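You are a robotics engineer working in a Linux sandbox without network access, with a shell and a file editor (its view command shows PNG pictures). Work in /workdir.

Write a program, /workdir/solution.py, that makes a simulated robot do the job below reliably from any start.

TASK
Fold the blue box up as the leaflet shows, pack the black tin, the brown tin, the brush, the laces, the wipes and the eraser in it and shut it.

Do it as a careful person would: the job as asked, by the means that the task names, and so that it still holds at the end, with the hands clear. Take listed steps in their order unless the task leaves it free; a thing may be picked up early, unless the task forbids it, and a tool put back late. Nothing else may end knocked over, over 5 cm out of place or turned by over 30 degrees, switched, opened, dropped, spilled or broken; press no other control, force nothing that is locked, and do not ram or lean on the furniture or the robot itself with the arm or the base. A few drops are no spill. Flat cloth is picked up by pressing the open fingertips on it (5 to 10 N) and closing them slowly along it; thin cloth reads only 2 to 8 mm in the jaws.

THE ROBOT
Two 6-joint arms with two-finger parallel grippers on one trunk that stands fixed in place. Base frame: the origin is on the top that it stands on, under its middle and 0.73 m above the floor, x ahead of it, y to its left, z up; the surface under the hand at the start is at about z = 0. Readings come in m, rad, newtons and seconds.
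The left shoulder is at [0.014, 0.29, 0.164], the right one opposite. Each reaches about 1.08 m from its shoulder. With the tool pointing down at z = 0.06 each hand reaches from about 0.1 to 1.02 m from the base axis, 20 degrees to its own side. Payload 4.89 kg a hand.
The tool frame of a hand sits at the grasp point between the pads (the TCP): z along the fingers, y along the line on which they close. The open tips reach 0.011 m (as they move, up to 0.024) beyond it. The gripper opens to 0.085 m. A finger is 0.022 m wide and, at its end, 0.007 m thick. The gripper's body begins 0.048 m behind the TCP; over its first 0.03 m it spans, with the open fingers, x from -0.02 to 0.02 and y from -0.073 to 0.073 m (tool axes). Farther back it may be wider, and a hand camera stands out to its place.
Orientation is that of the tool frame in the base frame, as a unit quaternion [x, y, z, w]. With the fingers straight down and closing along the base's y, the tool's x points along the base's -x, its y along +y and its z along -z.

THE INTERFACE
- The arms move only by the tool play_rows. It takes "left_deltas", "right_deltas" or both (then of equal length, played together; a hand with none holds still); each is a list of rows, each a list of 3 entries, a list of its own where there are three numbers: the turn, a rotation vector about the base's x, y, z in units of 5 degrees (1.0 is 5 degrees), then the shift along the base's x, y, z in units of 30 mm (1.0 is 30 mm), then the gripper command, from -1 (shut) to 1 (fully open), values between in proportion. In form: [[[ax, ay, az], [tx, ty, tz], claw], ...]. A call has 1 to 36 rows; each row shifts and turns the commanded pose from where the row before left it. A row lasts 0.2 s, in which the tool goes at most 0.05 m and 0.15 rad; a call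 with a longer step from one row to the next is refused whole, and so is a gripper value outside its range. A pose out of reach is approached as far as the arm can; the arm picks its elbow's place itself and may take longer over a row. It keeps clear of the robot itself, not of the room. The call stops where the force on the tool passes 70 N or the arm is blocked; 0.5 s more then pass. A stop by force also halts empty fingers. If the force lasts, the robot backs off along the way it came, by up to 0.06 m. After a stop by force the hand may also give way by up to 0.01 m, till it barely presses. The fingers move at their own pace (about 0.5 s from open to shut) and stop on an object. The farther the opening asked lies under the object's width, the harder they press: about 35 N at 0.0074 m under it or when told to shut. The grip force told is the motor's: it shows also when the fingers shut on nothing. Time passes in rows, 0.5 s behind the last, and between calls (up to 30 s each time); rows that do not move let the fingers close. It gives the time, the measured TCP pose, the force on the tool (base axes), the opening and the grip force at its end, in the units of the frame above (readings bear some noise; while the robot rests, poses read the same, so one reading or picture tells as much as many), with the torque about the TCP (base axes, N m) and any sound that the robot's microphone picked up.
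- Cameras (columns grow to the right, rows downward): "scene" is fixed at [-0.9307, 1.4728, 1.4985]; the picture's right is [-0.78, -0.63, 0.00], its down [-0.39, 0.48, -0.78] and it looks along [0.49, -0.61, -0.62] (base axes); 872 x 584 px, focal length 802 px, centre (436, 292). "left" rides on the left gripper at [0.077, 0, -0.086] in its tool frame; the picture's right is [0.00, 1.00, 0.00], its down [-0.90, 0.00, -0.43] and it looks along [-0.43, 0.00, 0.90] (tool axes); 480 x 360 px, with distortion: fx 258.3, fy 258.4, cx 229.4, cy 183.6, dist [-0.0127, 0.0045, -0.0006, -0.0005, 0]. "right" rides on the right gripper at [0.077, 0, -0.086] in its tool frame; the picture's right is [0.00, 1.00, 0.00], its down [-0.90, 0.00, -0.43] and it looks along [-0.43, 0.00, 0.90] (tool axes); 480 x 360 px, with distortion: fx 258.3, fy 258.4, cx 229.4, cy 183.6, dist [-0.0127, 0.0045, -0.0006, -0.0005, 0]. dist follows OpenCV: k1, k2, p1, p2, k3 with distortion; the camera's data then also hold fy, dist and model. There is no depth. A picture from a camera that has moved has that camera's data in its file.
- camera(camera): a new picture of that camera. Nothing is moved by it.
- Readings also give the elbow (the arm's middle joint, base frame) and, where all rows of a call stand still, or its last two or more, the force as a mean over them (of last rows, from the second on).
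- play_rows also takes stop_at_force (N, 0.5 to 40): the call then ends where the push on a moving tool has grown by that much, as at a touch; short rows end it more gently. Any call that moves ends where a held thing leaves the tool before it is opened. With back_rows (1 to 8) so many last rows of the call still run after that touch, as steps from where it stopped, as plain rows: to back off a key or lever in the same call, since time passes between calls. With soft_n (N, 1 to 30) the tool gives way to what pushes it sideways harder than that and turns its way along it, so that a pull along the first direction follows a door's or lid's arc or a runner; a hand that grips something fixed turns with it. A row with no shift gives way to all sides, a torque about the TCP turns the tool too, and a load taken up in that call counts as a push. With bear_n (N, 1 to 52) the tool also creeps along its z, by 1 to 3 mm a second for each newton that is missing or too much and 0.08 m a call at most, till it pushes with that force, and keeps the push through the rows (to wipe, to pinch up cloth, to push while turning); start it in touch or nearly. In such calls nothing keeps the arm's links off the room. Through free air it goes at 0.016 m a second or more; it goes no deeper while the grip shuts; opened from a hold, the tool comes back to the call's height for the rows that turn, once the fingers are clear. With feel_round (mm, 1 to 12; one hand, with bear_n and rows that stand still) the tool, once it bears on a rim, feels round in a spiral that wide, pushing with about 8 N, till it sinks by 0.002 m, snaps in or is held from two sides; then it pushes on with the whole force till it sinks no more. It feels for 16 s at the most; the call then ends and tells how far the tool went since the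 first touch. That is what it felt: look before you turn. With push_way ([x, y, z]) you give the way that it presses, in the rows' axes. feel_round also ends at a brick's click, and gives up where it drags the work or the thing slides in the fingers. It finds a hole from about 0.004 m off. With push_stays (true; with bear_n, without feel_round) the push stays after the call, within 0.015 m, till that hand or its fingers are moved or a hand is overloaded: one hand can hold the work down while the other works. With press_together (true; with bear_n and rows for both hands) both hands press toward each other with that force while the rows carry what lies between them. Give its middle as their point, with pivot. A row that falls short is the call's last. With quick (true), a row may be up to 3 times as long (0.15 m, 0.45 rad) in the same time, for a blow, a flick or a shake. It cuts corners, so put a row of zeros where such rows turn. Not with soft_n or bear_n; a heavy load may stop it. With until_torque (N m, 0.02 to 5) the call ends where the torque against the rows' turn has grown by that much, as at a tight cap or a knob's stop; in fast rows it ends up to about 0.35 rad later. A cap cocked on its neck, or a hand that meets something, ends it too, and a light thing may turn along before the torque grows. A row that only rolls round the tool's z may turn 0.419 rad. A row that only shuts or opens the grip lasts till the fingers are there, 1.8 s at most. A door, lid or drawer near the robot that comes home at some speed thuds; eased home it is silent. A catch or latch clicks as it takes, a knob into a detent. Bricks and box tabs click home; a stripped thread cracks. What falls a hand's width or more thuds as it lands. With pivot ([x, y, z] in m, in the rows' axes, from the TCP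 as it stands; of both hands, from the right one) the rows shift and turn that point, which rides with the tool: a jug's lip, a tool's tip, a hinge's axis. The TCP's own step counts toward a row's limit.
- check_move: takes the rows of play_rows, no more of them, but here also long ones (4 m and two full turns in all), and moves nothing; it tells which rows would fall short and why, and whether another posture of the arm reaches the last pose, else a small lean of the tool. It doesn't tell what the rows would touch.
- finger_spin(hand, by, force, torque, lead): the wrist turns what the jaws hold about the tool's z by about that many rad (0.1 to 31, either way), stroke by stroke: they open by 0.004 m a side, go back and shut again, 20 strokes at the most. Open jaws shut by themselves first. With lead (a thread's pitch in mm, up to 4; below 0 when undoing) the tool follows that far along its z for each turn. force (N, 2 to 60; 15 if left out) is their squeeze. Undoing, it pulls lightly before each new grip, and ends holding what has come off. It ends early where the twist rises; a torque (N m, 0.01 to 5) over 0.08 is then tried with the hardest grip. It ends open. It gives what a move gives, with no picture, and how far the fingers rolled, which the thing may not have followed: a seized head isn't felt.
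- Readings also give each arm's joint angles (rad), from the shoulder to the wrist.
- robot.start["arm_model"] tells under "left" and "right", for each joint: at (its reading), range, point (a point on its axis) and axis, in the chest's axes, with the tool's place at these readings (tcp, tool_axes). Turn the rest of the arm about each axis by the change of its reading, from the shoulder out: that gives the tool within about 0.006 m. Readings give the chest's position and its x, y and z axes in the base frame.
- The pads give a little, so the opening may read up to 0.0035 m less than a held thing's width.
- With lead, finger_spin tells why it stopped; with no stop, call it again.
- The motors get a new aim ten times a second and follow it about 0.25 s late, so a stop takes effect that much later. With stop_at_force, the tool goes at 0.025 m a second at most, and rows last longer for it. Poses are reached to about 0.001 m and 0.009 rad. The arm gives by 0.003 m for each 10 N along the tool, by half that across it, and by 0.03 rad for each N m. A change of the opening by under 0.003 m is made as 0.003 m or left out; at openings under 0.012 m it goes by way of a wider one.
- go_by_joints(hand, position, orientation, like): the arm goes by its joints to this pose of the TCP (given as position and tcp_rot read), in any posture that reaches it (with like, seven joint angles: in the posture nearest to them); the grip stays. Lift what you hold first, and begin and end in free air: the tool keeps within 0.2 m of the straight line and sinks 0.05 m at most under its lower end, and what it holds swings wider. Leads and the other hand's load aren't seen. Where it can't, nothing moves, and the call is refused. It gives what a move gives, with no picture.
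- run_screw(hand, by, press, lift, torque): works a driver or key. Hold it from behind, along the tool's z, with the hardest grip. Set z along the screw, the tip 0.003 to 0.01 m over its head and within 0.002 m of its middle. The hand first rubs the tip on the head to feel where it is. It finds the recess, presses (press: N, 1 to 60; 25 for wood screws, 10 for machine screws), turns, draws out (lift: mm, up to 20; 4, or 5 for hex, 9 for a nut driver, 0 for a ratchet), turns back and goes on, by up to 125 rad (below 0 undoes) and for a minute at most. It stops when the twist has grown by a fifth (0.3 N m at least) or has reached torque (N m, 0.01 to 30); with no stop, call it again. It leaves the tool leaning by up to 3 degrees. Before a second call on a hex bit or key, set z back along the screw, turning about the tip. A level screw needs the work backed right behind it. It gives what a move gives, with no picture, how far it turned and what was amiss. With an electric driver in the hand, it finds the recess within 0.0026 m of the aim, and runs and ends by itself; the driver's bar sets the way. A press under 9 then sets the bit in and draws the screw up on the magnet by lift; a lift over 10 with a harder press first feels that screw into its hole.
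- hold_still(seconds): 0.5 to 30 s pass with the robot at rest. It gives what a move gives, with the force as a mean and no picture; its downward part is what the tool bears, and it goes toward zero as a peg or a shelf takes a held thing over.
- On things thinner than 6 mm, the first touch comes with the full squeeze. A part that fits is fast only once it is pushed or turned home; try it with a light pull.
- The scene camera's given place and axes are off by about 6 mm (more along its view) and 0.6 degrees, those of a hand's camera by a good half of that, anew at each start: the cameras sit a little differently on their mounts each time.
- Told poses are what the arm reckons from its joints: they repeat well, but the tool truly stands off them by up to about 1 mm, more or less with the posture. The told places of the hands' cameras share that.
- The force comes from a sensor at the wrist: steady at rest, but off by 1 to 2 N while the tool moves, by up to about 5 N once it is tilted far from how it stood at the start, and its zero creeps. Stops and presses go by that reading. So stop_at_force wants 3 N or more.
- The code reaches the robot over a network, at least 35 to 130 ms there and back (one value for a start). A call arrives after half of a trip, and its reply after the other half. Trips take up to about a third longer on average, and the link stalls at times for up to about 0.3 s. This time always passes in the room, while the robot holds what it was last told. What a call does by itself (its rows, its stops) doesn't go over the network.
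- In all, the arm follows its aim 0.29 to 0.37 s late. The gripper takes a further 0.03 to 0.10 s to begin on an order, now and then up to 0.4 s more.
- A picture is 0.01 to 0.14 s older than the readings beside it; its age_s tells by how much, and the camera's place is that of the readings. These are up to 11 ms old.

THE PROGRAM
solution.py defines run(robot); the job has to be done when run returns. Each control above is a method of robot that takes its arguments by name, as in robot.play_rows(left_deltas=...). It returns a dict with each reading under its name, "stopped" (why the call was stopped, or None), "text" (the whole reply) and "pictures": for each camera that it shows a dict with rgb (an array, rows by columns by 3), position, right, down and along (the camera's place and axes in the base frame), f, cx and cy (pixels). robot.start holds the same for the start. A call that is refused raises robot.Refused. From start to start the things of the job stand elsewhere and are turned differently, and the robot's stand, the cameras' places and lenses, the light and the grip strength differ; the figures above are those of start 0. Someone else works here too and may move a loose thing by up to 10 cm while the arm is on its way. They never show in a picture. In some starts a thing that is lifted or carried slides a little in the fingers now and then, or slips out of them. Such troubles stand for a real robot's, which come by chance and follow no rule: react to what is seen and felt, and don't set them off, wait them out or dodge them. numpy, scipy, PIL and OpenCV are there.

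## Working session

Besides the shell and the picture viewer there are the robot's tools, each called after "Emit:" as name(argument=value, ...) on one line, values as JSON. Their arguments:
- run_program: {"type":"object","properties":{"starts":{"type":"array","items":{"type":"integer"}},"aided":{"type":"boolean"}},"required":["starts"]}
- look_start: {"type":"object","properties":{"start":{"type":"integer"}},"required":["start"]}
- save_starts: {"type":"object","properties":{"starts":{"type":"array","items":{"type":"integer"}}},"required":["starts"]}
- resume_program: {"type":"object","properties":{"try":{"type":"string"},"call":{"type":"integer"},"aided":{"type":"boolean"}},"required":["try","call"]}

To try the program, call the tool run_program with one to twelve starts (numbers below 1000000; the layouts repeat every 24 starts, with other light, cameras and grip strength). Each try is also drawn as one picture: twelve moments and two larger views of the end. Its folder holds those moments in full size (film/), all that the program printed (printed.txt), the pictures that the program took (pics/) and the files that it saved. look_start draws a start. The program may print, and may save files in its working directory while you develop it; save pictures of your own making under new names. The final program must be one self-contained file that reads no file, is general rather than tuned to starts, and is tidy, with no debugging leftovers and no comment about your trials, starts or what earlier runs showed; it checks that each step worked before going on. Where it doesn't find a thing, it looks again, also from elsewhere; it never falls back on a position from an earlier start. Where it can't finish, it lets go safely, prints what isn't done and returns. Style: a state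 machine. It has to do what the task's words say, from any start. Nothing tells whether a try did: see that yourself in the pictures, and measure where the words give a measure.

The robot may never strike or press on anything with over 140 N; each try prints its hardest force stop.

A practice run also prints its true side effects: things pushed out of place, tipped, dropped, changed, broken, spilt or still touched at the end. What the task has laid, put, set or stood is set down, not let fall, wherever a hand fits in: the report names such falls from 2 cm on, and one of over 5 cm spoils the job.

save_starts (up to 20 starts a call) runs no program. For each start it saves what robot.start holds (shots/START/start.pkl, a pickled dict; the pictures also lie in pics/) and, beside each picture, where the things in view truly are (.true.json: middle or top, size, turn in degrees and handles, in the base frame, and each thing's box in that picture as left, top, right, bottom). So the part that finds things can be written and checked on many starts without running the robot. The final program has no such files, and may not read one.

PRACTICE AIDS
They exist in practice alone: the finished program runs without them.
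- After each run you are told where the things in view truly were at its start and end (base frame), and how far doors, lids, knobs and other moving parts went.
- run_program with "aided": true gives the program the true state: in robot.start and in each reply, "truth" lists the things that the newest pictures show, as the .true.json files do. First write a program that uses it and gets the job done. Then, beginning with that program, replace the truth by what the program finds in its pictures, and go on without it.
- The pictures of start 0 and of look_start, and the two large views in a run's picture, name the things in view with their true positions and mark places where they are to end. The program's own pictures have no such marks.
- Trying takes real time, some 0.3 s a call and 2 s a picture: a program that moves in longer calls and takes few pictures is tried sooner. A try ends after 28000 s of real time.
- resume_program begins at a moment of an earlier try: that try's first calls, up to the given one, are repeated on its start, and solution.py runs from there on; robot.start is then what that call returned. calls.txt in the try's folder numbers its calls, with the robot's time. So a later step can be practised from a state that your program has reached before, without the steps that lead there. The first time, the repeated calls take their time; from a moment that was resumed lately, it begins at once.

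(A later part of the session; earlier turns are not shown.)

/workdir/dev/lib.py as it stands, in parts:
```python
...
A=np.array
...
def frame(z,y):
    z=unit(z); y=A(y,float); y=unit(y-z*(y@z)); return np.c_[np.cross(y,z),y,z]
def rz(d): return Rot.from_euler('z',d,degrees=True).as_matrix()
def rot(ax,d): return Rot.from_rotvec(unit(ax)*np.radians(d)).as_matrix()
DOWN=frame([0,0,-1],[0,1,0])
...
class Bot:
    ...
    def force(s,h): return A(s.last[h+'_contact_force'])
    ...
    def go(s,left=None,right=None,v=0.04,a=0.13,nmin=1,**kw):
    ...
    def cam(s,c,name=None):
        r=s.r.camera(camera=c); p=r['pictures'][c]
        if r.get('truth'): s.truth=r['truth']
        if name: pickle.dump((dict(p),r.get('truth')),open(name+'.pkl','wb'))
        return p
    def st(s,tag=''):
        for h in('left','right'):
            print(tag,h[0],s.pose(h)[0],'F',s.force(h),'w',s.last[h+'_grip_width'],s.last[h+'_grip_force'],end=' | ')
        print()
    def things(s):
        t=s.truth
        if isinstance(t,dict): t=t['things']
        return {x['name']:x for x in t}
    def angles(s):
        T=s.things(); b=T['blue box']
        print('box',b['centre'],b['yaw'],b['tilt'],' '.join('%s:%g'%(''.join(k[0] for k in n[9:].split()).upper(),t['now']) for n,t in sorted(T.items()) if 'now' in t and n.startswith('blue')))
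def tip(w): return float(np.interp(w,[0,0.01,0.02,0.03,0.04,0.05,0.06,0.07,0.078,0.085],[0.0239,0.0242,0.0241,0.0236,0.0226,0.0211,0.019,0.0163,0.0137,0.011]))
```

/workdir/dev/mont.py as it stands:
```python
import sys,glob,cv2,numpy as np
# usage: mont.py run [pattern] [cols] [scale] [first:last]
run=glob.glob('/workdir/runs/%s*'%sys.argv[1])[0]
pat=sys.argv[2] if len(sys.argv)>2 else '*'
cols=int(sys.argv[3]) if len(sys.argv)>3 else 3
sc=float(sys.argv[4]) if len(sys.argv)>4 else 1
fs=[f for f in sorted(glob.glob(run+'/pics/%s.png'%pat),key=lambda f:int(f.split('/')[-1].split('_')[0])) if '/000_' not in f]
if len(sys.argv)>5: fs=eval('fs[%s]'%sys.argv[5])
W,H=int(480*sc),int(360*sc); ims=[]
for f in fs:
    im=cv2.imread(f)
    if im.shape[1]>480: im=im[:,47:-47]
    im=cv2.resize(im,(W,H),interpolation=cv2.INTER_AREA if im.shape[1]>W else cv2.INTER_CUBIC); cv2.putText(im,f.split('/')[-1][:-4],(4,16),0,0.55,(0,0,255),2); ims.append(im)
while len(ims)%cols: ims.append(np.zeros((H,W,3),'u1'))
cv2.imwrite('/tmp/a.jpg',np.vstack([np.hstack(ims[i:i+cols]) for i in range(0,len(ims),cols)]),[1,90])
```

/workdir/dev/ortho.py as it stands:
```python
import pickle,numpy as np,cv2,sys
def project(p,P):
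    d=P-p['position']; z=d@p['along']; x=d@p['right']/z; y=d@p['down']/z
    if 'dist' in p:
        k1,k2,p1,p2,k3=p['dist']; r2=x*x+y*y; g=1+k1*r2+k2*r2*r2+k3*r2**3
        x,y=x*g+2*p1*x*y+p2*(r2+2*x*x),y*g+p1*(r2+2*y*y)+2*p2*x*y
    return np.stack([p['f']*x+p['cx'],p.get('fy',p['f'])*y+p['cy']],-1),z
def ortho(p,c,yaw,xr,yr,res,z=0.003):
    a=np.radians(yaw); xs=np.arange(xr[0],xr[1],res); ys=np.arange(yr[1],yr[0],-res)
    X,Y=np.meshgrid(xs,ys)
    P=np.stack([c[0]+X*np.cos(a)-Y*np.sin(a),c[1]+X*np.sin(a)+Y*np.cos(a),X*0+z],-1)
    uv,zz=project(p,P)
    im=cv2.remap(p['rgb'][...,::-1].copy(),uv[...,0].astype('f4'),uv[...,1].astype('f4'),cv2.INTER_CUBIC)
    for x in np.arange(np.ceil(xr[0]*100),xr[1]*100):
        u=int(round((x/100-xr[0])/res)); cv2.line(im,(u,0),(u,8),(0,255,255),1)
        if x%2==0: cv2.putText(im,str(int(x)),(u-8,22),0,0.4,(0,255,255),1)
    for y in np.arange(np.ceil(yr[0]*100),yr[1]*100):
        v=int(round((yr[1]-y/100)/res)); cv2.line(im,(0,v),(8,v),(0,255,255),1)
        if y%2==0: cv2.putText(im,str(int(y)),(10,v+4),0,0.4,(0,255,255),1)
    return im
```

Emit:
resume_program(try="009_start1", call=4, aided=true)

```text
start 1: the program ran to its end; ended at 46 s after 27 calls; force stops 0; side effects: kit box is still touched; kit box left side is still touched; picture: runs/011_start1/film.png
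truly, at the start (base frame, m): blue box middle [0.233, -0.122, 0.002], turned -172.0 degrees; black tin middle [0.279, 0.171, 0.011], turned -30.0 degrees; blue box inside top [0.233, -0.124, 0.003], turned -172.0 degrees; brown tin middle [0.19, 0.247, 0.011], turned 170.0 degrees; brush middle [0.269, 0.328, 0.012], turned 156.0 degrees; laces middle [0.019, 0.128, 0.009], turned 82.0 degrees; wipes middle [0.153, 0.163, 0.01], turned -164.0 degrees; eraser middle [0.381, 0.14, 0.009], turned -50.0 degrees; blue box left front ear middle [0.349, 0.007, 0.002], turned to -0.0 degrees (shut 90.0, open 0.0); blue box left side middle [0.365, -0.104, 0.002], turned to 0.0 degrees (shut 90.0, open 0.0); blue box left back ear middle [0.38, -0.216, 0.002], turned to 0.0 degrees (shut 90.0, open 0.0); blue box front wall middle [0.218, -0.01, 0.002], turned to -0.0 degrees (shut 90.0, open 0.0); blue box wall top middle [0.214, 0.02, 0.002], turned to -0.0 degrees (shut 90.0, open 0.0); blue box inner wall middle [0.21, 0.049, 0.002], turned to -0.0 degrees (shut 90.0, open 0.0); blue box back wall middle [0.248, -0.234, 0.002], turned to -0.0 degrees (shut 90.0, open 0.0)
truly, at the end (base frame, m): blue box middle [0.223, -0.126, 0.002], turned -171.0 degrees; black tin middle [0.279, 0.171, 0.011], turned -30.0 degrees; blue box inside top [0.223, -0.128, 0.003], turned -171.0 degrees; brown tin middle [0.19, 0.247, 0.011], turned 170.0 degrees; brush middle [0.269, 0.328, 0.012], turned 156.0 degrees; laces middle [0.019, 0.128, 0.009], turned 82.0 degrees; wipes middle [0.153, 0.163, 0.01], turned -164.0 degrees; eraser middle [0.381, 0.14, 0.009], turned -50.0 degrees; blue box left side middle [0.354, -0.106, 0.003], turned to 4.0 degrees (shut 90.0, open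 0.0); blue box left front ear middle [0.337, 0.005, 0.003], turned to 0.0 degrees (shut 90.0, open 0.0); blue box front wall middle [0.206, -0.014, 0.002], turned to 0.0 degrees (shut 90.0, open 0.0); blue box left back ear middle [0.371, -0.217, 0.003], turned to 0.2 degrees (shut 90.0, open 0.0); blue box right side middle [0.091, -0.146, 0.002], turned to 0.1 degrees (shut 90.0, open 0.0); blue box wall top middle [0.201, 0.015, 0.002], turned to -0.0 degrees (shut 90.0, open 0.0); blue box right front ear middle [0.074, -0.035, 0.002], turned to 0.1 degrees (shut 90.0, open 0.0); blue box back wall middle [0.24, -0.238, 0.002], turned to 0.0 degrees (shut 90.0, open 0.0)
truly, parts that move: blue box left front ear turns from 90 (shut) to 0 (open) degrees: -0 at the start, -0 to -0 on the way, 0 at the end; blue box left side turns from 90 (shut) to 0 (open) degrees: 0 at the start, 0 to 26.3 on the way, 4 at the end; blue box left back ear turns from 90 (shut) to 0 (open) degrees: 0 at the start, 0 to 0.2 on the way, 0.2 at the end; blue box front wall turns from 90 (shut) to 0 (open) degrees: -0 at the start, -0 to -0 on the way, 0 at the end; blue box wall top turns from 90 (shut) to 0 (open) degrees: -0 at the start, -0 to -0 on the way, -0 at the end; blue box inner wall turns from 90 (shut) to 0 (open) degrees: -0 at the start, -0 to -0 on the way, -0 at the end; blue box back wall turns from 90 (shut) to 0 (open) degrees: -0 at the start, -0 to 0.1 on the way, 0 at the end; blue box left lid wing turns from 90 (shut) to 0 (open) degrees: 0 at the start, 0 to 0 on the way, 0 at the end
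down tip 0.0599 0.0004 ang 0.4 r 0.0599 Fr 0.0 Ft 0.0 th -4.8 L [ 1.7648 -3.3668 23.3   ]
x tip 0.0565 0.0003 ang 0.3 r 0.0565 Fr 0.5 Ft 0.6 th -5.0 L [ 1.6816 -5.4747 31.1   ]
x0.052 tip 0.0524 0.0005 ang 0.6 r 0.0524 Fr 1.3 Ft -0.1 th -5.0 L [ 1.695  -5.3756 31.    ]
x0.048 tip 0.0521 0.0006 ang 0.6 r 0.0521 Fr 9.4 Ft -0.1 th -4.7 L [ 1.8343 -5.0917 31.    ]
x0.044 tip 0.0497 0.0002 ang 0.3 r 0.0497 Fr 16.1 Ft 0.1 th -4.3 L [ 6.0768 -5.0598 31.1   ]
a5 tip 0.0495 0.0037 ang 4.3 r 0.0496 Fr 16.3 Ft -1.8 th 0.6 L [ 6.9098 -4.8697 30.8   ]
a10 tip 0.0488 0.0099 ang 11.5 r 0.0498 Fr 15.5 Ft 3.8 th 5.0 L [ 7.0357 -4.6849 30.6   ]
a15 tip 0.0469 0.0157 ang 18.5 r 0.0495 Fr 16.8 Ft 11.7 th 9.5 L [ 7.1348 -4.6983 30.7   ]
a20 tip 0.0451 0.0209 ang 24.9 r 0.0497 Fr 17.7 Ft 14.3 th 14.3 L [ 7.1348 -4.6983 30.6   ]
a25 tip 0.0448 0.0216 ang 25.8 r 0.0497 Fr 16.6 Ft 4.2 th 14.7 L [ 6.9366 -4.6715 30.8   ]
a30 tip 0.0439 0.0235 ang 28.2 r 0.0498 Fr 17.1 Ft -4.6 th 15.3 L [ 7.1616 -4.5001 30.7   ]
box [0.23, -0.123, 0.002] -172.0 0 BW:0.1 FW:0 LBE:0.2 LFE:0 LS:26.3 RFE:0.1 RS:0.1 WT:-0
STOP stopped in row 2 (right hand): the held thing left the tool; the commanded pose is now the measured one
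a40 tip 0.0393 0.0302 ang 37.5 r 0.0496 Fr -0.8 Ft -1.0 th 15.8 L [ 1.374  -0.2867  4.    ]
a50 tip 0.0284 0.0306 ang 47.1 r 0.0417 Fr -1.3 Ft -0.8 th 15.0 L [ 1.3874 -0.1876  4.1   ]
a60 tip 0.0225 0.0348 ang 57.1 r 0.0414 Fr -0.9 Ft -0.3 th 15.0 L [1.3151 0.024  4.2   ]
box [0.23, -0.123, 0.002] -172.0 0 BW:0 FW:0 LBE:0.2 LFE:0 LS:11.2 RFE:0.1 RS:0.1 WT:-0
box [0.23, -0.123, 0.002] -172.0 0 BW:0 FW:0 LBE:0.2 LFE:0 LS:11.2 RFE:0.1 RS:0.1 WT:-0
box [0.23, -0.123, 0.002] -172.0 0 BW:0 FW:0 LBE:0.2 LFE:0 LS:11.2 RFE:0.1 RS:0.1 WT:-0
[ 5.0138 -0.9806  8.9   ]
[7.2102 0.337  9.    ]
[ 6.9933  0.9718 11.1   ]
[-4.2425 -0.0318  9.2   ]
[-3.5086  0.1717  9.    ]
```

```bash
cd /workdir
cat > dev/e9.py <<'E'
def run(robot):
    b=Bot(robot)
    c=A([0.109,0.234,0]); B=rz(-3)
    P=lambda x,y,z: c+B@A([x,y,z]); up=A([0,0,1.])
    b.go(left=([0.45,0.25,0.38],None,0),right=([0.3,-0.1,0.3],None,None))
    b.go(left=([0.42,0.25,0.38],None,0),right=(P(0.03,-0.08,0.15),B@DOWN,None))
    b.cam('right'); b.angles()
    b.go(right=(P(0.03,-0.08,0.02),None,None))
    b.go(right=(P(0.03,-0.08,0.011),None,None),v=0.004); b.st()
    b.go(right=(P(0.06,-0.09,0.011),None,None),v=0.01); b.st()
    b.go(right=(P(0.10,-0.10,0.011),None,None),v=0.01); b.st()
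    b.cam('right'); b.angles()
    b.go(right=(None,rz(-15)@B@DOWN,None),a=0.05); b.st(); print(b.last['right_ft_torque'])
    b.cam('right'); b.angles()
    b.go(right=(P(0.10,-0.10,0.2),None,None))
    b.cam('right'); b.angles(); b.cam('scene')
E
cat dev/lib.py dev/e9.py > solution.py
```

```text
(no output)
```

Emit:
run_program(starts=[0], aided=true)

```text
start 0: the program ran to its end; ended at 15 s after 13 calls; force stops 0; side effects: none; picture: runs/012_start0/film.png
truly, at the start (base frame, m): blue box middle [0.109, 0.234, 0.002], turned -3.0 degrees; black tin middle [0.142, -0.034, 0.011], turned 91.0 degrees; brown tin middle [0.181, -0.202, 0.011], turned 78.0 degrees; brush middle [0.04, -0.164, 0.012], turned 104.0 degrees; laces middle [0.312, 0.073, 0.009], turned -51.0 degrees; wipes middle [0.165, -0.287, 0.01], turned 71.0 degrees; eraser middle [0.246, -0.071, 0.009], turned 2.0 degrees; leaflet middle [0.596, 0.155, 0.133], turned -93.0 degrees; finished boot middle [0.637, -0.36, 0.045], turned -82.0 degrees; blue box right front ear middle [0.237, 0.115, 0.002], turned to -0.0 degrees (shut 90.0, open 0.0)
truly, at the end (base frame, m): blue box middle [0.155, 0.222, 0.002], turned 0.0 degrees; black tin middle [0.142, -0.034, 0.011], turned 91.0 degrees; blue box inside top [0.155, 0.224, 0.003], turned 0.0 degrees; brown tin middle [0.181, -0.202, 0.011], turned 78.0 degrees; brush middle [0.04, -0.164, 0.012], turned 104.0 degrees; laces middle [0.339, 0.062, 0.009], turned -59.0 degrees; wipes middle [0.165, -0.287, 0.01], turned 71.0 degrees; eraser middle [0.246, -0.071, 0.009], turned 2.0 degrees; blue box front wall middle [0.155, 0.109, 0.002], turned to -0.0 degrees (shut 90.0, open 0.0); blue box wall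 top middle [0.155, 0.079, 0.002], turned to 0.3 degrees (shut 90.0, open 0.0); blue box right front ear middle [0.288, 0.111, 0.002], turned to 0.2 degrees (shut 90.0, open 0.0); blue box inner wall middle [0.156, 0.05, 0.002], turned to 0.0 degrees (shut 90.0, open 0.0); blue box right side middle [0.288, 0.223, 0.002], turned to 0.0 degrees (shut 90.0, open 0.0); blue box left front ear middle [0.022, 0.109, 0.002], turned to 0.0 degrees (shut 90.0, open 0.0); blue box left side middle [0.021, 0.221, 0.002], turned to 0.0 degrees (shut 90.0, open 0.0); blue box back wall middle [0.154, 0.336, 0.002], turned to 0.0 degrees (shut 90.0, open 0.0)
truly, parts that move: blue box right front ear turns from 90 (shut) to 0 (open) degrees: -0 at the start, -0 to 0.2 on the way, 0.2 at the end; blue box inner wall turns from 90 (shut) to 0 (open) degrees: -0 at the start, -0 to -0 on the way, 0 at the end; blue box wall top turns from 90 (shut) to 0 (open) degrees: -0 at the start, -0 to 0.3 on the way, 0.3 at the end; blue box front wall turns from 90 (shut) to 0 (open) degrees: -0 at the start, -0 to -0 on the way, -0 at the end; blue box right side turns from 90 (shut) to 0 (open) degrees: 0 at the start, 0 to 0 on the way, 0 at the end; blue box right back ear turns from 90 (shut) to 0 (open) degrees: 0 at the start, 0 to 0 on the way, 0 at the end; blue box left front ear turns from 90 (shut) to 0 (open) degrees: -0 at the start, -0 to -0 on the way, 0 at the end; blue box left side turns from 90 (shut) to 0 (open) degrees: 0 at the start, 0 to 0 on the way, 0 at the end
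box [0.109, 0.234, 0.002] -3.0 0 BW:-0 FW:-0 IW:-0 LFE:-0 LS:0 RFE:-0 RS:0 WT:-0
 l [0.4202 0.2497 0.3803] F [ 0.2 -0.2 -0.1] w 0.0 27.9 |  r [0.1348 0.1526 0.0135] F [-1.  -1.4  6.3] w 0.0856 0.7 | 
 l [0.4202 0.2497 0.3803] F [ 0.3 -0.3  0. ] w 0.0 27.4 |  r [0.1633 0.1417 0.0135] F [-3.   0.7  4.7] w 0.0856 1.8 | 
 l [0.4202 0.2497 0.3803] F [ 0.1 -0.2 -0.1] w 0.0 27.8 |  r [0.2031 0.1298 0.0134] F [-4.2  0.7  7.8] w 0.0856 1.4 | 
box [0.155, 0.222, 0.002] 0.0 0 BW:0 FW:-0 IW:0 LFE:0 LS:0 RFE:0.2 RS:0 WT:0.3
 l [0.4202 0.2497 0.3803] F [ 0.5 -0.3  0. ] w 0.0 27.3 |  r [0.204  0.1293 0.0134] F [-0.7 -0.2  7.6] w 0.0856 1.6 | 
[0.04, -0.06, 0.25]
box [0.155, 0.222, 0.002] 0.0 0 BW:0 FW:-0 IW:0 LFE:0 LS:0 RFE:0.2 RS:0 WT:0.3
box [0.155, 0.222, 0.002] 0.0 0 BW:0 FW:-0 IW:0 LFE:0 LS:0 RFE:0.2 RS:0 WT:0.3
```

```bash
cd /workdir && cat > dev/e10.py <<'E'
def run(robot):
    b=Bot(robot)
    c=A([0.233,-0.122,0]); B=rz(-172.3)
    P=lambda x,y,z: c+B@A([x,y,z]); up=A([0,0,1.]); ex=A([1.,0,0]); ey=A([0,1.,0])
    b.go(left=([0.45,0.35,0.3],None,0),right=(c+up*0.15,DOWN,0))
    def where():
        b.cam('right'); t=b.things()['blue box']; return A(t['centre']),t['yaw']
    for w,R,dz,v in ((0,DOWN,0.001,0.005),(0,DOWN,0.003,0.005),(0,DOWN,0.008,0.005),(0,DOWN,0.003,0.03),(0,rot(ey,20)@DOWN,0.003,0.005),(0,rot(ex,20)@DOWN,0.003,0.005),(0.085,DOWN,0.005,0.005)):
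        low=max((R@A([sx*0.011,sy*(w/2+0.007),tip(w)]))[2]*-1 for sx in(1,-1) for sy in (1,-1))
        q=c+up*(low+0.003)
        b.go(right=(q+up*0.01,R,w),nmin=3); f0=b.force('right')
        b.go(right=(q-up*dz,R,w),v=0.004); c0,_=where()
        b.go(right=(q-up*dz+ex*0.03,R,w),v=v); f1=b.force('right')-f0; c1,y1=where()
        b.go(right=(q-up*dz,R,w),v=v); f2=b.force('right')-f0; c2,y2=where()
        print(w,dz,v,'F',f1,f2,'mu %.2f'%((f2[0]-f1[0])/(f1[2]+f2[2])),'moved',c1-c0,c2-c1,y2)
        b.go(right=(q+up*0.01,R,w))
    q=A([0.39,0.06,0.024]); b.go(right=(q+up*0.02,DOWN,0)); f0=b.force('right')
    b.go(right=(q-up*0.005,DOWN,0),v=0.004)
    b.go(right=(q-up*0.005+ex*0.015,DOWN,0),v=0.004); f1=b.force('right')-f0
    b.go(right=(q-up*0.005,DOWN,0),v=0.004); f2=b.force('right')-f0
    print('table',f1,f2)
E
cat dev/lib.py dev/e10.py > solution.py
```

```text
(no output)
```

Emit:
run_program(starts=[1], aided=true)

```text
start 1: the program ran to its end; ended at 59 s after 61 calls; force stops 3, the hardest at 70 N; side effects: none; picture: runs/013_start1/film.png
truly, at the start (base frame, m): blue box middle [0.233, -0.122, 0.002], turned -172.0 degrees; black tin middle [0.279, 0.171, 0.011], turned -30.0 degrees; blue box inside top [0.233, -0.124, 0.003], turned -172.0 degrees; brown tin middle [0.19, 0.247, 0.011], turned 170.0 degrees; brush middle [0.269, 0.328, 0.012], turned 156.0 degrees; laces middle [0.019, 0.128, 0.009], turned 82.0 degrees; wipes middle [0.153, 0.163, 0.01], turned -164.0 degrees; eraser middle [0.381, 0.14, 0.009], turned -50.0 degrees; blue box left front ear middle [0.349, 0.007, 0.002], turned to -0.0 degrees (shut 90.0, open 0.0); blue box left side middle [0.365, -0.104, 0.002], turned to 0.0 degrees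 (shut 90.0, open 0.0); blue box left back ear middle [0.38, -0.216, 0.002], turned to 0.0 degrees (shut 90.0, open 0.0); blue box front wall middle [0.218, -0.01, 0.002], turned to -0.0 degrees (shut 90.0, open 0.0); blue box wall top middle [0.214, 0.02, 0.002], turned to -0.0 degrees (shut 90.0, open 0.0); blue box inner wall middle [0.21, 0.049, 0.002], turned to -0.0 degrees (shut 90.0, open 0.0); blue box back wall middle [0.248, -0.234, 0.002], turned to -0.0 degrees (shut 90.0, open 0.0)
truly, at the end (base frame, m): blue box middle [0.222, -0.111, 0.002], turned -171.0 degrees; black tin middle [0.279, 0.171, 0.011], turned -30.0 degrees; brown tin middle [0.19, 0.247, 0.011], turned 170.0 degrees; brush middle [0.269, 0.328, 0.012], turned 156.0 degrees; laces middle [0.019, 0.128, 0.009], turned 82.0 degrees; eraser middle [0.381, 0.14, 0.009], turned -50.0 degrees; blue box left front ear middle [0.336, 0.02, 0.002], turned to 0.2 degrees (shut 90.0, open 0.0); blue box left side middle [0.353, -0.091, 0.002], turned to 0.4 degrees (shut 90.0, open 0.0); blue box wall top middle [0.2, 0.03, 0.002], turned to 0.0 degrees (shut 90.0, open 0.0); blue box inner wall middle [0.195, 0.059, 0.002], turned to 0.0 degrees (shut 90.0, open 0.0); blue box front wall middle [0.204, 0.001, 0.002], turned to 0.1 degrees (shut 90.0, open 0.0); blue box left back ear middle [0.371, -0.202, 0.002], turned to 0.6 degrees (shut 90.0, open 0.0); blue box back wall middle [0.239, -0.223, 0.002], turned to -0.0 degrees (shut 90.0, open 0.0); blue box right front ear middle [0.073, -0.021, 0.002], turned to 0.2 degrees (shut 90.0, open 0.0); blue box right side middle [0.09, -0.132, 0.002], turned to 0.4 degrees (shut 90.0, open 0.0); blue box left lid wing middle [0.377, -0.315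, 0.002], turned to 0.1 degrees (shut 90.0, open 0.0)
truly, parts that move: blue box left front ear turns from 90 (shut) to 0 (open) degrees: -0 at the start, -0 to 0.2 on the way, 0.2 at the end; blue box left side turns from 90 (shut) to 0 (open) degrees: 0 at the start, 0 to 0.4 on the way, 0.4 at the end; blue box left back ear turns from 90 (shut) to 0 (open) degrees: 0 at the start, 0 to 0.6 on the way, 0.6 at the end; blue box front wall turns from 90 (shut) to 0 (open) degrees: -0 at the start, -0 to 0.2 on the way, 0.1 at the end; blue box wall top turns from 90 (shut) to 0 (open) degrees: -0 at the start, -0 to -0 on the way, 0 at the end; blue box inner wall turns from 90 (shut) to 0 (open) degrees: -0 at the start, -0 to -0 on the way, 0 at the end; blue box back wall turns from 90 (shut) to 0 (open) degrees: -0 at the start, -0 to 0.1 on the way, -0 at the end; blue box right side turns from 90 (shut) to 0 (open) degrees: 0 at the start, 0 to 0.4 on the way, 0.4 at the end
0 0.001 0.005 F [-3.1  0.7  3.9] [1.2 0.5 3.8] mu 0.56 moved [0.003 0.001 0.   ] [-0.008  0.     0.   ] -172.0
STOP stopped in row 4 (right hand): the force on the tool passed its limit at 70 N (the readings are from after the stop); the commanded pose is now the measured one
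0 0.003 0.005 F [ 0.5 -0.7  0.7] [ 1.9 -1.   7.5] mu 0.17 moved [0.002 0.    0.   ] [-0.003  0.     0.   ] -172.0
STOP stopped in row 4 (right hand): the force on the tool passed its limit at 70 N (the readings are from after the stop); the commanded pose is now the measured one
0 0.008 0.005 F [0.1 0.8 1.2] [ 6.  -1.1 20.3] mu 0.27 moved [0.006 0.001 0.   ] [-0.003  0.     0.   ] -172.0
STOP stopped in row 1 (right hand): the force on the tool passed its limit at 70 N (the readings are from after the stop); the commanded pose is now the measured one
0 0.003 0.03 F [0.2 0.3 1.3] [3.5 0.7 7.7] mu 0.37 moved [0.003 0.    0.   ] [-0.011  0.     0.   ] -171.0
0 0.003 0.005 F [-5.7 -0.7 12.8] [ 4.2 -0.2  9.3] mu 0.45 moved [0.014 0.001 0.   ] [-0.014  0.001  0.   ] -171.0
0 0.003 0.005 F [-1.1 -0.7  4.8] [ 3.6 -0.3  5.1] mu 0.47 moved [0.018 0.004 0.   ] [-0.016  0.001  0.   ] -171.0
0.085 0.005 0.005 F [-3.8  0.4  8.2] [2.9 0.  7.6] mu 0.42 moved [0.024 0.002 0.   ] [-0.025  0.     0.   ] -171.0
STOP stopped in row 1 (right hand): the held thing left the tool; the commanded pose is now the measured one
table [-7.1 -0.9 14.2] [ 6.2 -0.4 11.6]
```

```bash
cd /workdir
cat > dev/e11.py <<'E'
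def run(robot):
    b=Bot(robot)
    c=A([0.233,-0.122,0]); B=rz(-172.3)
    P=lambda x,y,z: c+B@A([x,y,z])
    out=-B[:,0]; up=A([0,0,1.]); H=P(-0.1065,0,0); L=0.0535
    def pose(u,h,th,w,cmd=None):   # inner finger's back tip corner at (u,h)
        t=np.radians(th); y=out*np.cos(t)+up*np.sin(t); z=out*np.sin(t)-up*np.cos(t)
        return (H+out*u+up*h+y*(w/2+0.007)-z*tip(w),frame(z,-y),w if cmd is None else cmd)
    def st(t):
        p,R=b.pose('right'); w=b.last['right_grip_width']; q=p-R[:,1]*w/2+R[:,2]*tip(w)-H; qi=p+R[:,1]*(w/2+0.007)+R[:,2]*tip(w)-H; f=b.force('right')-f0
        print(t,'out %.4f %.4f ang %.1f in %.4f %.4f F %.1f %.1f th %.1f w %.4f g %.1f'%(q@out,q[2],np.degrees(np.arctan2(q[2],q@out)),qi@out,qi[2],f@out,f[2],np.degrees(np.arcsin(R[:,2]@out)),w,b.last['right_grip_force']))
    w=0.058; d=w+0.007-L
    b.go(left=([0.45,0.35,0.3],None,0),right=pose(-d+0.008,0.1,-3.5,w))
    b.go(right=pose(-d+0.008,0.012,-3.5,w)); f0=b.force('right')
    b.go(right=pose(-d+0.008,0.0042,-3.5,w),v=0.004); st('down')
    d+=0.002;
    b.go(right=pose(-d,0.0042,-3.5,w),v=0.004); st('touch')
    Z=0.003-0.011
    b.go(right=pose(-d,Z,-1,w),v=0.004); st('press')
    b.go(right=pose(-d,Z,-1,w,w-0.005),nmin=2); st('pinch')
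    for th,dw in ((5,5),(12,5),(20,5),(28,8),(35,8),(42,8)):
        b.go(right=pose(-d,Z,th,w,w-dw/1000),a=0.07); st('t%d'%th)
    b.cam('scene'); b.angles()
    b.go(right=pose(-d,0.006,42,0.07),nmin=2)
    b.go(right=pose(-0.035,0.02,10,0.085),nmin=2)
    b.cam('scene'); b.angles()
E
cat dev/lib.py dev/e11.py > solution.py
```

```text
(no output)
```

Emit:
run_program(starts=[1], aided=true)

```text
start 1: the program ran to its end; ended at 20 s after 16 calls; force stops 0; side effects: none; picture: runs/014_start1/film.png
truly, at the start (base frame, m): blue box middle [0.233, -0.122, 0.002], turned -172.0 degrees; black tin middle [0.279, 0.171, 0.011], turned -30.0 degrees; blue box inside top [0.233, -0.124, 0.003], turned -172.0 degrees; brown tin middle [0.19, 0.247, 0.011], turned 170.0 degrees; brush middle [0.269, 0.328, 0.012], turned 156.0 degrees; laces middle [0.019, 0.128, 0.009], turned 82.0 degrees; wipes middle [0.153, 0.163, 0.01], turned -164.0 degrees; eraser middle [0.381, 0.14, 0.009], turned -50.0 degrees; blue box left front ear middle [0.349, 0.007, 0.002], turned to -0.0 degrees (shut 90.0, open 0.0); blue box left side middle [0.365, -0.104, 0.002], turned to 0.0 degrees (shut 90.0, open 0.0); blue box left back ear middle [0.38, -0.216, 0.002], turned to 0.0 degrees (shut 90.0, open 0.0); blue box front wall middle [0.218, -0.01, 0.002], turned to -0.0 degrees (shut 90.0, open 0.0); blue box wall top middle [0.214, 0.02, 0.002], turned to -0.0 degrees (shut 90.0, open 0.0); blue box inner wall middle [0.21, 0.049, 0.002], turned to -0.0 degrees (shut 90.0, open 0.0); blue box back wall middle [0.248, -0.234, 0.002], turned to -0.0 degrees (shut 90.0, open 0.0)
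truly, at the end (base frame, m): blue box middle [0.225, -0.124, 0.002], turned -172.0 degrees; black tin middle [0.279, 0.171, 0.011], turned -30.0 degrees; blue box inside top [0.225, -0.126, 0.003], turned -172.0 degrees; brown tin middle [0.19, 0.247, 0.011], turned 170.0 degrees; brush middle [0.269, 0.328, 0.012], turned 156.0 degrees; laces middle [0.019, 0.128, 0.009], turned 82.0 degrees; eraser middle [0.381, 0.14, 0.009], turned -50.0 degrees; blue box left side middle [0.356, -0.105, 0.004], turned to 5.0 degrees (shut 90.0, open 0.0); blue box left back ear middle [0.373, -0.216, 0.004], turned to 0.1 degrees (shut 90.0, open 0.0); blue box left front ear middle [0.34, 0.006, 0.004], turned to 0.0 degrees (shut 90.0, open 0.0); blue box back wall middle [0.241, -0.236, 0.002], turned to 0.0 degrees (shut 90.0, open 0.0); blue box front wall middle [0.208, -0.012, 0.002], turned to 0.1 degrees (shut 90.0, open 0.0); blue box wall top middle [0.204, 0.017, 0.002], turned to 0.0 degrees (shut 90.0, open 0.0); blue box inner wall middle [0.2, 0.046, 0.002], turned to 0.0 degrees (shut 90.0, open 0.0); blue box left lid wing middle [0.379, -0.329, 0.002], turned to 0.0 degrees (shut 90.0, open 0.0); blue box lid middle [0.257, -0.343, 0.002], turned to -0.0 degrees (shut 90.0, open 0.0)
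truly, parts that move: blue box left front ear turns from 90 (shut) to 0 (open) degrees: -0 at the start, -0 to -0 on the way, 0 at the end; blue box left side turns from 90 (shut) to 0 (open) degrees: 0 at the start, 0 to 21.3 on the way, 5 at the end; blue box left back ear turns from 90 (shut) to 0 (open) degrees: 0 at the start, 0 to 0.1 on the way, 0.1 at the end; blue box front wall turns from 90 (shut) to 0 (open) degrees: -0 at the start, -0 to 0.1 on the way, 0.1 at the end; blue box wall top turns from 90 (shut) to 0 (open) degrees: -0 at the start, -0 to -0 on the way, 0 at the end; blue box inner wall turns from 90 (shut) to 0 (open) degrees: -0 at the start, -0 to -0 on the way, 0 at the end; blue box back wall turns from 90 (shut) to 0 (open) degrees: -0 at the start, -0 to 0.1 on the way, 0 at the end; blue box left lid wing turns from 90 (shut) to 0 (open) degrees: 0 at the start, 0 to 0 on the way, 0 at the end
down out 0.0607 0.0003 ang 0.3 in -0.0047 0.0042 F -0.0 1.4 th -3.4 w 0.0585 g 0.3
touch out 0.0514 0.0002 ang 0.2 in -0.0140 0.0041 F 0.5 0.7 th -3.4 w 0.0585 g 0.2
press out 0.0528 -0.0001 ang -0.1 in -0.0164 0.0021 F -5.2 25.0 th -1.8 w 0.0622 g 9.2
pinch out 0.0515 0.0003 ang 0.4 in -0.0136 0.0027 F -3.4 28.5 th -2.1 w 0.0581 g 15.7
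t5 out 0.0507 0.0066 ang 7.4 in -0.0138 0.0020 F 0.6 24.0 th 4.1 w 0.0577 g 13.9
t12 out 0.0500 0.0138 ang 15.4 in -0.0135 0.0014 F 1.0 24.0 th 11.0 w 0.0577 g 13.8
t20 out 0.0485 0.0202 ang 22.6 in -0.0120 -0.0016 F 6.8 15.1 th 19.8 w 0.0573 g 11.0
STOP stopped in row 2 (right hand): the held thing left the tool; the commanded pose is now the measured one
t28 out 0.0433 0.0179 ang 22.5 in -0.0107 -0.0064 F 0.4 1.4 th 24.2 w 0.0522 g 0.0
t35 out 0.0377 0.0264 ang 35.0 in -0.0112 -0.0074 F 0.6 2.9 th 34.6 w 0.0525 g 0.1
t42 out 0.0328 0.0319 ang 44.3 in -0.0116 -0.0077 F -0.4 3.1 th 41.8 w 0.0525 g 0.1
box [0.23, -0.123, 0.002] -172.0 0 BW:0 FW:0 IW:0 LBE:0.1 LFE:0 LLW:0 LS:5 RS:-0 WT:0
box [0.225, -0.124, 0.002] -172.0 0 BW:0 FW:0.1 IW:0 LBE:0.1 LFE:0 LLW:0 LS:5 L:-0 WT:0
```

```bash
cd /workdir
cat > dev/lib2.py <<'E'
UP=A([0,0,1.])
class M(Bot):
    """canonical frame; hands 'A' (lid side) and 'B'"""
    def setup(s,mirror,c,yaw):
        s.m=np.diag([1,-1,1.]) if mirror else np.eye(3)
        s.h={'A':'right','B':'left'} if mirror else {'A':'left','B':'right'}
        s.c=A([c[0],c[1],0.]); s.B=rz(yaw)
    def P(s,x,y,z=0): return s.c+s.B@A([x,y,z])
    def D(s,x,y,z=0): return s.B@A([x,y,z],float)
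    def mv(s,a=None,b=None,ang=0.13,**kw):
        f=lambda w:[(None if p is None else s.m@A(p,float),None if R is None else s.m@R@s.m,g) for p,R,g in (w if isinstance(w,list) else [w])]
        return s.go(**{s.h[k]:f(w) for k,w in(('A',a),('B',b)) if w is not None},a=ang,**kw)
    def one(s,h,w,**kw): return s.mv(**{h.lower():w},**kw)
    def at(s,h):
        p,R=s.pose(s.h[h]); return s.m@p,s.m@R@s.m
    def aim(s,h):
        p,R=s.cmd[s.h[h]]; return s.m@p,s.m@R@s.m
    def F(s,h): return s.B.T@s.m@s.force(s.h[h])
    def tipat(s,h):
        p,R=s.at(h); return s.B.T@(p+R[:,2]*tip(s.last[s.h[h]+'_grip_width'])-s.c)
    def see(s,*cams):
        T={}
        for c in cams or ('scene',):
            s.cam(s.h.get(c,c)); T.update(s.things())
        s.truth=list(T.values()); s.angles()
    def retruth(s):
        t=s.things()['blue box']; s.c=s.m@A([t['centre'][0],t['centre'][1],0.])
    def show(s,t=''):
        print(t,*['%s %s F%s w%.4f'%(h,np.round(s.tipat(h)*1000,1),np.round(s.F(h),1),s.last[s.h[h]+'_grip_width']) for h in 'AB'], [l for l in s.last['text'].split('\n') if 'sound' in l or 'click' in l or 'hear' in l] or '')
def shut(pt,z,y,w=0.0):
    R=frame(z,y); return (pt-R[:,2]*tip(w),R,w)
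def padpose(H,out,u,h,th,w,sgn=1):
    t=np.radians(th); y=out*np.cos(t)+UP*np.sin(t); z=out*np.sin(t)-UP*np.cos(t)
    return (H+out*u+UP*h-y*w/2-z*tip(w),frame(z,sgn*y),w)
def arc(r,a): return r*np.cos(np.radians(a)),r*np.sin(np.radians(a))
E
cat > dev/e12.py <<'E'
def side(b,sx,push,hold,sgn):
    L=0.0535; w=0.06; out=b.D(sx,0); H=b.P(sx*0.1065,0)
    pp=lambda u,h,th=-4:padpose(H,out,u,h,th,w,sgn)
    hz=b.D(sx*0.25,-0.1 if hold=='A' else 0.1,-1); hy=b.D(0,1)
    hp=lambda z:shut(b.P(-sx*0.045,0,z),hz,hy)
    b.mv(**{push.lower():pp(L+0.008,0.12),hold.lower():hp(0.12)})
    b.mv(**{push.lower():pp(L+0.008,0.01),hold.lower():hp(0.015)})
    b.mv(**{push.lower():pp(L+0.006,-0.0005),hold.lower():hp(-0.007)},v=0.005); b.show('down')
    b.one(push,[pp(L-0.002,-0.001),pp(L-0.008,-0.002)],v=0.004); b.show('press')
    r=L-0.008
    b.one(push,[pp(arc(r,a)[0],arc(r,a)[1]-0.002*(1-a/40)) for a in range(5,41,5)],v=0.01); b.show('lift'); b.see()
    b.one(push,[pp(L+0.006,0.03),pp(L+0.006,0.005)],v=0.01); b.see()
    way=[pp(arc(L,a)[0],max(0.005,arc(L,a)[1]-0.014),-8) for a in range(20,81,10)]
    b.one(push,way,v=0.01); b.show('80')
    b.one(push,[pp(0.0015,0.04,0),pp(*arc(0.041,100),0)],v=0.005); b.show('100'); b.see()
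    b.one(push,[pp(0.012,0.04,0),pp(0.012,0.12,0)],v=0.02); b.see()
    b.one(hold,hp(0.12))
def run(robot):
    b=M(robot); b.setup(True,[0.233,0.122],-7.7)
    b.mv(a=([0.35,0.25,0.25],None,0),b=([0.35,-0.1,0.25],None,0))
    side(b,1,'A','B',1)
    b.retruth()
    b.mv(a=([0.35,0.25,0.2],DOWN,0),b=([0.2,-0.05,0.2],DOWN,0))
    side(b,-1,'B','A',-1)
E
cat dev/lib.py dev/lib2.py dev/e12.py > solution.py
```

```text
(no output)
```

Emit:
run_program(starts=[1], aided=true)

```text
start 1: the program ran to its end; ended at 48 s after 30 calls; force stops 0; side effects: none; picture: runs/015_start1/film.png
truly, at the start (base frame, m): blue box middle [0.233, -0.122, 0.002], turned -172.0 degrees; black tin middle [0.279, 0.171, 0.011], turned -30.0 degrees; blue box inside top [0.233, -0.124, 0.003], turned -172.0 degrees; brown tin middle [0.19, 0.247, 0.011], turned 170.0 degrees; brush middle [0.269, 0.328, 0.012], turned 156.0 degrees; laces middle [0.019, 0.128, 0.009], turned 82.0 degrees; wipes middle [0.153, 0.163, 0.01], turned -164.0 degrees; eraser middle [0.381, 0.14, 0.009], turned -50.0 degrees; blue box left front ear middle [0.349, 0.007, 0.002], turned to -0.0 degrees (shut 90.0, open 0.0); blue box left side middle [0.365, -0.104, 0.002], turned to 0.0 degrees (shut 90.0, open 0.0); blue box left back ear middle [0.38, -0.216, 0.002], turned to 0.0 degrees (shut 90.0, open 0.0); blue box front wall middle [0.218, -0.01, 0.002], turned to -0.0 degrees (shut 90.0, open 0.0); blue box wall top middle [0.214, 0.02, 0.002], turned to -0.0 degrees (shut 90.0, open 0.0); blue box inner wall middle [0.21, 0.049, 0.002], turned to -0.0 degrees (shut 90.0, open 0.0); blue box back wall middle [0.248, -0.234, 0.002], turned to -0.0 degrees (shut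 90.0, open 0.0)
truly, at the end (base frame, m): blue box middle [0.232, -0.122, 0.002], turned -172.0 degrees; black tin middle [0.279, 0.171, 0.011], turned -30.0 degrees; blue box inside top [0.232, -0.124, 0.003], turned -172.0 degrees; brown tin middle [0.19, 0.247, 0.011], turned 170.0 degrees; brush middle [0.269, 0.328, 0.012], turned 156.0 degrees; laces middle [0.019, 0.128, 0.009], turned 82.0 degrees; wipes middle [0.153, 0.163, 0.01], turned -164.0 degrees; eraser middle [0.381, 0.14, 0.009], turned -50.0 degrees; blue box left side middle [0.356, -0.106, 0.021], turned to 47.7 degrees (shut 90.0, open 0.0); blue box right side middle [0.1, -0.14, 0.002], turned to 0.0 degrees (shut 90.0, open 0.0); blue box left back ear middle [0.371, -0.217, 0.021], turned to 0.0 degrees (shut 90.0, open 0.0); blue box left front ear middle [0.34, 0.006, 0.021], turned to -0.0 degrees (shut 90.0, open 0.0); blue box right back ear middle [0.116, -0.252, 0.002], turned to 0.1 degrees (shut 90.0, open 0.0); blue box right front ear middle [0.085, -0.029, 0.002], turned to 0.0 degrees (shut 90.0, open 0.0); blue box back wall middle [0.248, -0.235, 0.002], turned to 0.1 degrees (shut 90.0, open 0.0); blue box front wall middle [0.217, -0.01, 0.002], turned to 0.0 degrees (shut 90.0, open 0.0)
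truly, parts that move: blue box left front ear turns from 90 (shut) to 0 (open) degrees: -0 at the start, -0 to -0 on the way, -0 at the end; blue box left side turns from 90 (shut) to 0 (open) degrees: 0 at the start, 0 to 98.1 on the way, 47.7 at the end; blue box left back ear turns from 90 (shut) to 0 (open) degrees: 0 at the start, 0 to 0 on the way, 0 at the end; blue box front wall turns from 90 (shut) to 0 (open) degrees: -0 at the start, -0 to -0 on the way, 0 at the end; blue box wall top turns from 90 (shut) to 0 (open) degrees: -0 at the start, -0 to -0 on the way, -0 at the end; blue box inner wall turns from 90 (shut) to 0 (open) degrees: -0 at the start, -0 to -0 on the way, -0 at the end; blue box back wall turns from 90 (shut) to 0 (open) degrees: -0 at the start, -0 to 0.1 on the way, 0.1 at the end; blue box left lid wing turns from 90 (shut) to 0 (open) degrees: 0 at the start, 0 to 0 on the way, -0 at the end
down A [136.1  -1.1   2.3] F[-1.   0.7  3.1] w0.0599 B [-45.8   1.1   4.8] F[-1.3 -7.8 27.7] w0.0000 
press A [126.6  -0.8   2.2] F[12.4  0.8  1.2] w0.0625 B [-46.5   1.7   4.6] F[-4.1 -6.  26.7] w0.0000 
lift A [115.5  -0.5  33.5] F[10.7  1.1  2.3] w0.0622 B [-47.    2.    4.6] F[-5.5 -5.2 26.8] w0.0000 
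box [0.231, -0.123, 0.002] -172.0 0 BW:0.1 FW:0 LBE:0 LFE:-0 LS:36.7 RBE:0.1 RFE:0 RS:0.1
box [0.231, -0.123, 0.002] -172.0 0 BW:0.1 FW:0 LBE:0 LFE:-0 LS:13.1 RBE:0.1 RFE:0 RS:0.1
80 A [87.2 -0.8 43.7] F[ 2.9 -0.1  1.7] w0.0607 B [-47.    2.    4.6] F[-5.6 -4.9 26.5] w0.0000 
100 A [70.  -0.7 40.6] F[3.9 0.8 1.1] w0.0603 B [-46.9   2.1   4.6] F[-5.5 -4.7 26.5] w0.0000 
box [0.231, -0.123, 0.002] -172.0 0 BW:0.1 FW:0 LBE:0 LFE:-0 LS:98.1 RBE:0.1 RFE:0 RS:0.1
box [0.231, -0.123, 0.002] -172.0 0 BW:0.1 FW:0 LFE:-0 LS:47.8 RBE:0.1 RFE:0 RS:0.1 WT:-0
down A [44.4 -0.5  4.8] F[-11.5   3.1  38.9] w0.0000 B [-136.6    0.5    2.9] F[-1.2  0.5  1.1] w0.0603 
press A [44.5 -0.7  4.8] F[-10.9   3.4  38.9] w0.0000 B [-123.6    1.2    4.4] F[-3.4 -0.4  5.4] w0.0614 
lift A [44.7 -0.6  4.7] F[-11.2   3.4  39.2] w0.0000 B [-112.5    0.6   32.5] F[-0.5 -0.1  1.1] w0.0603 
box [0.232, -0.123, 0.002] -172.0 0 BW:0.1 FW:0 LBE:0 LFE:-0 LS:47.7 RBE:0.1 RFE:0 RS:0
box [0.232, -0.123, 0.002] -172.0 0 BW:0.1 FW:0 LBE:0 LFE:-0 LS:47.7 RBE:0.1 RFE:0 RS:0
80 A [45.  -0.7  4.7] F[-10.7   3.2  39.2] w0.0000 B [-86.7   0.9  44.5] F[-0.8  0.4  0.4] w0.0603 
100 A [45.3 -0.8  5.3] F[-1.8  3.7 38.2] w0.0000 B [-73.7   1.2  43.7] F[-15.3   0.5   5. ] w0.0607 
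box [0.232, -0.122, 0.001] -172.0 0 BW:0.1 FW:0 LBE:0 LFE:-0 LS:47.7 RFE:0 RS:0 WT:-0
box [0.232, -0.122, 0.002] -172.0 0 BW:0.1 FW:0 IW:-0 LBE:0 LFE:-0 LS:47.7 RS:0 WT:-0
```

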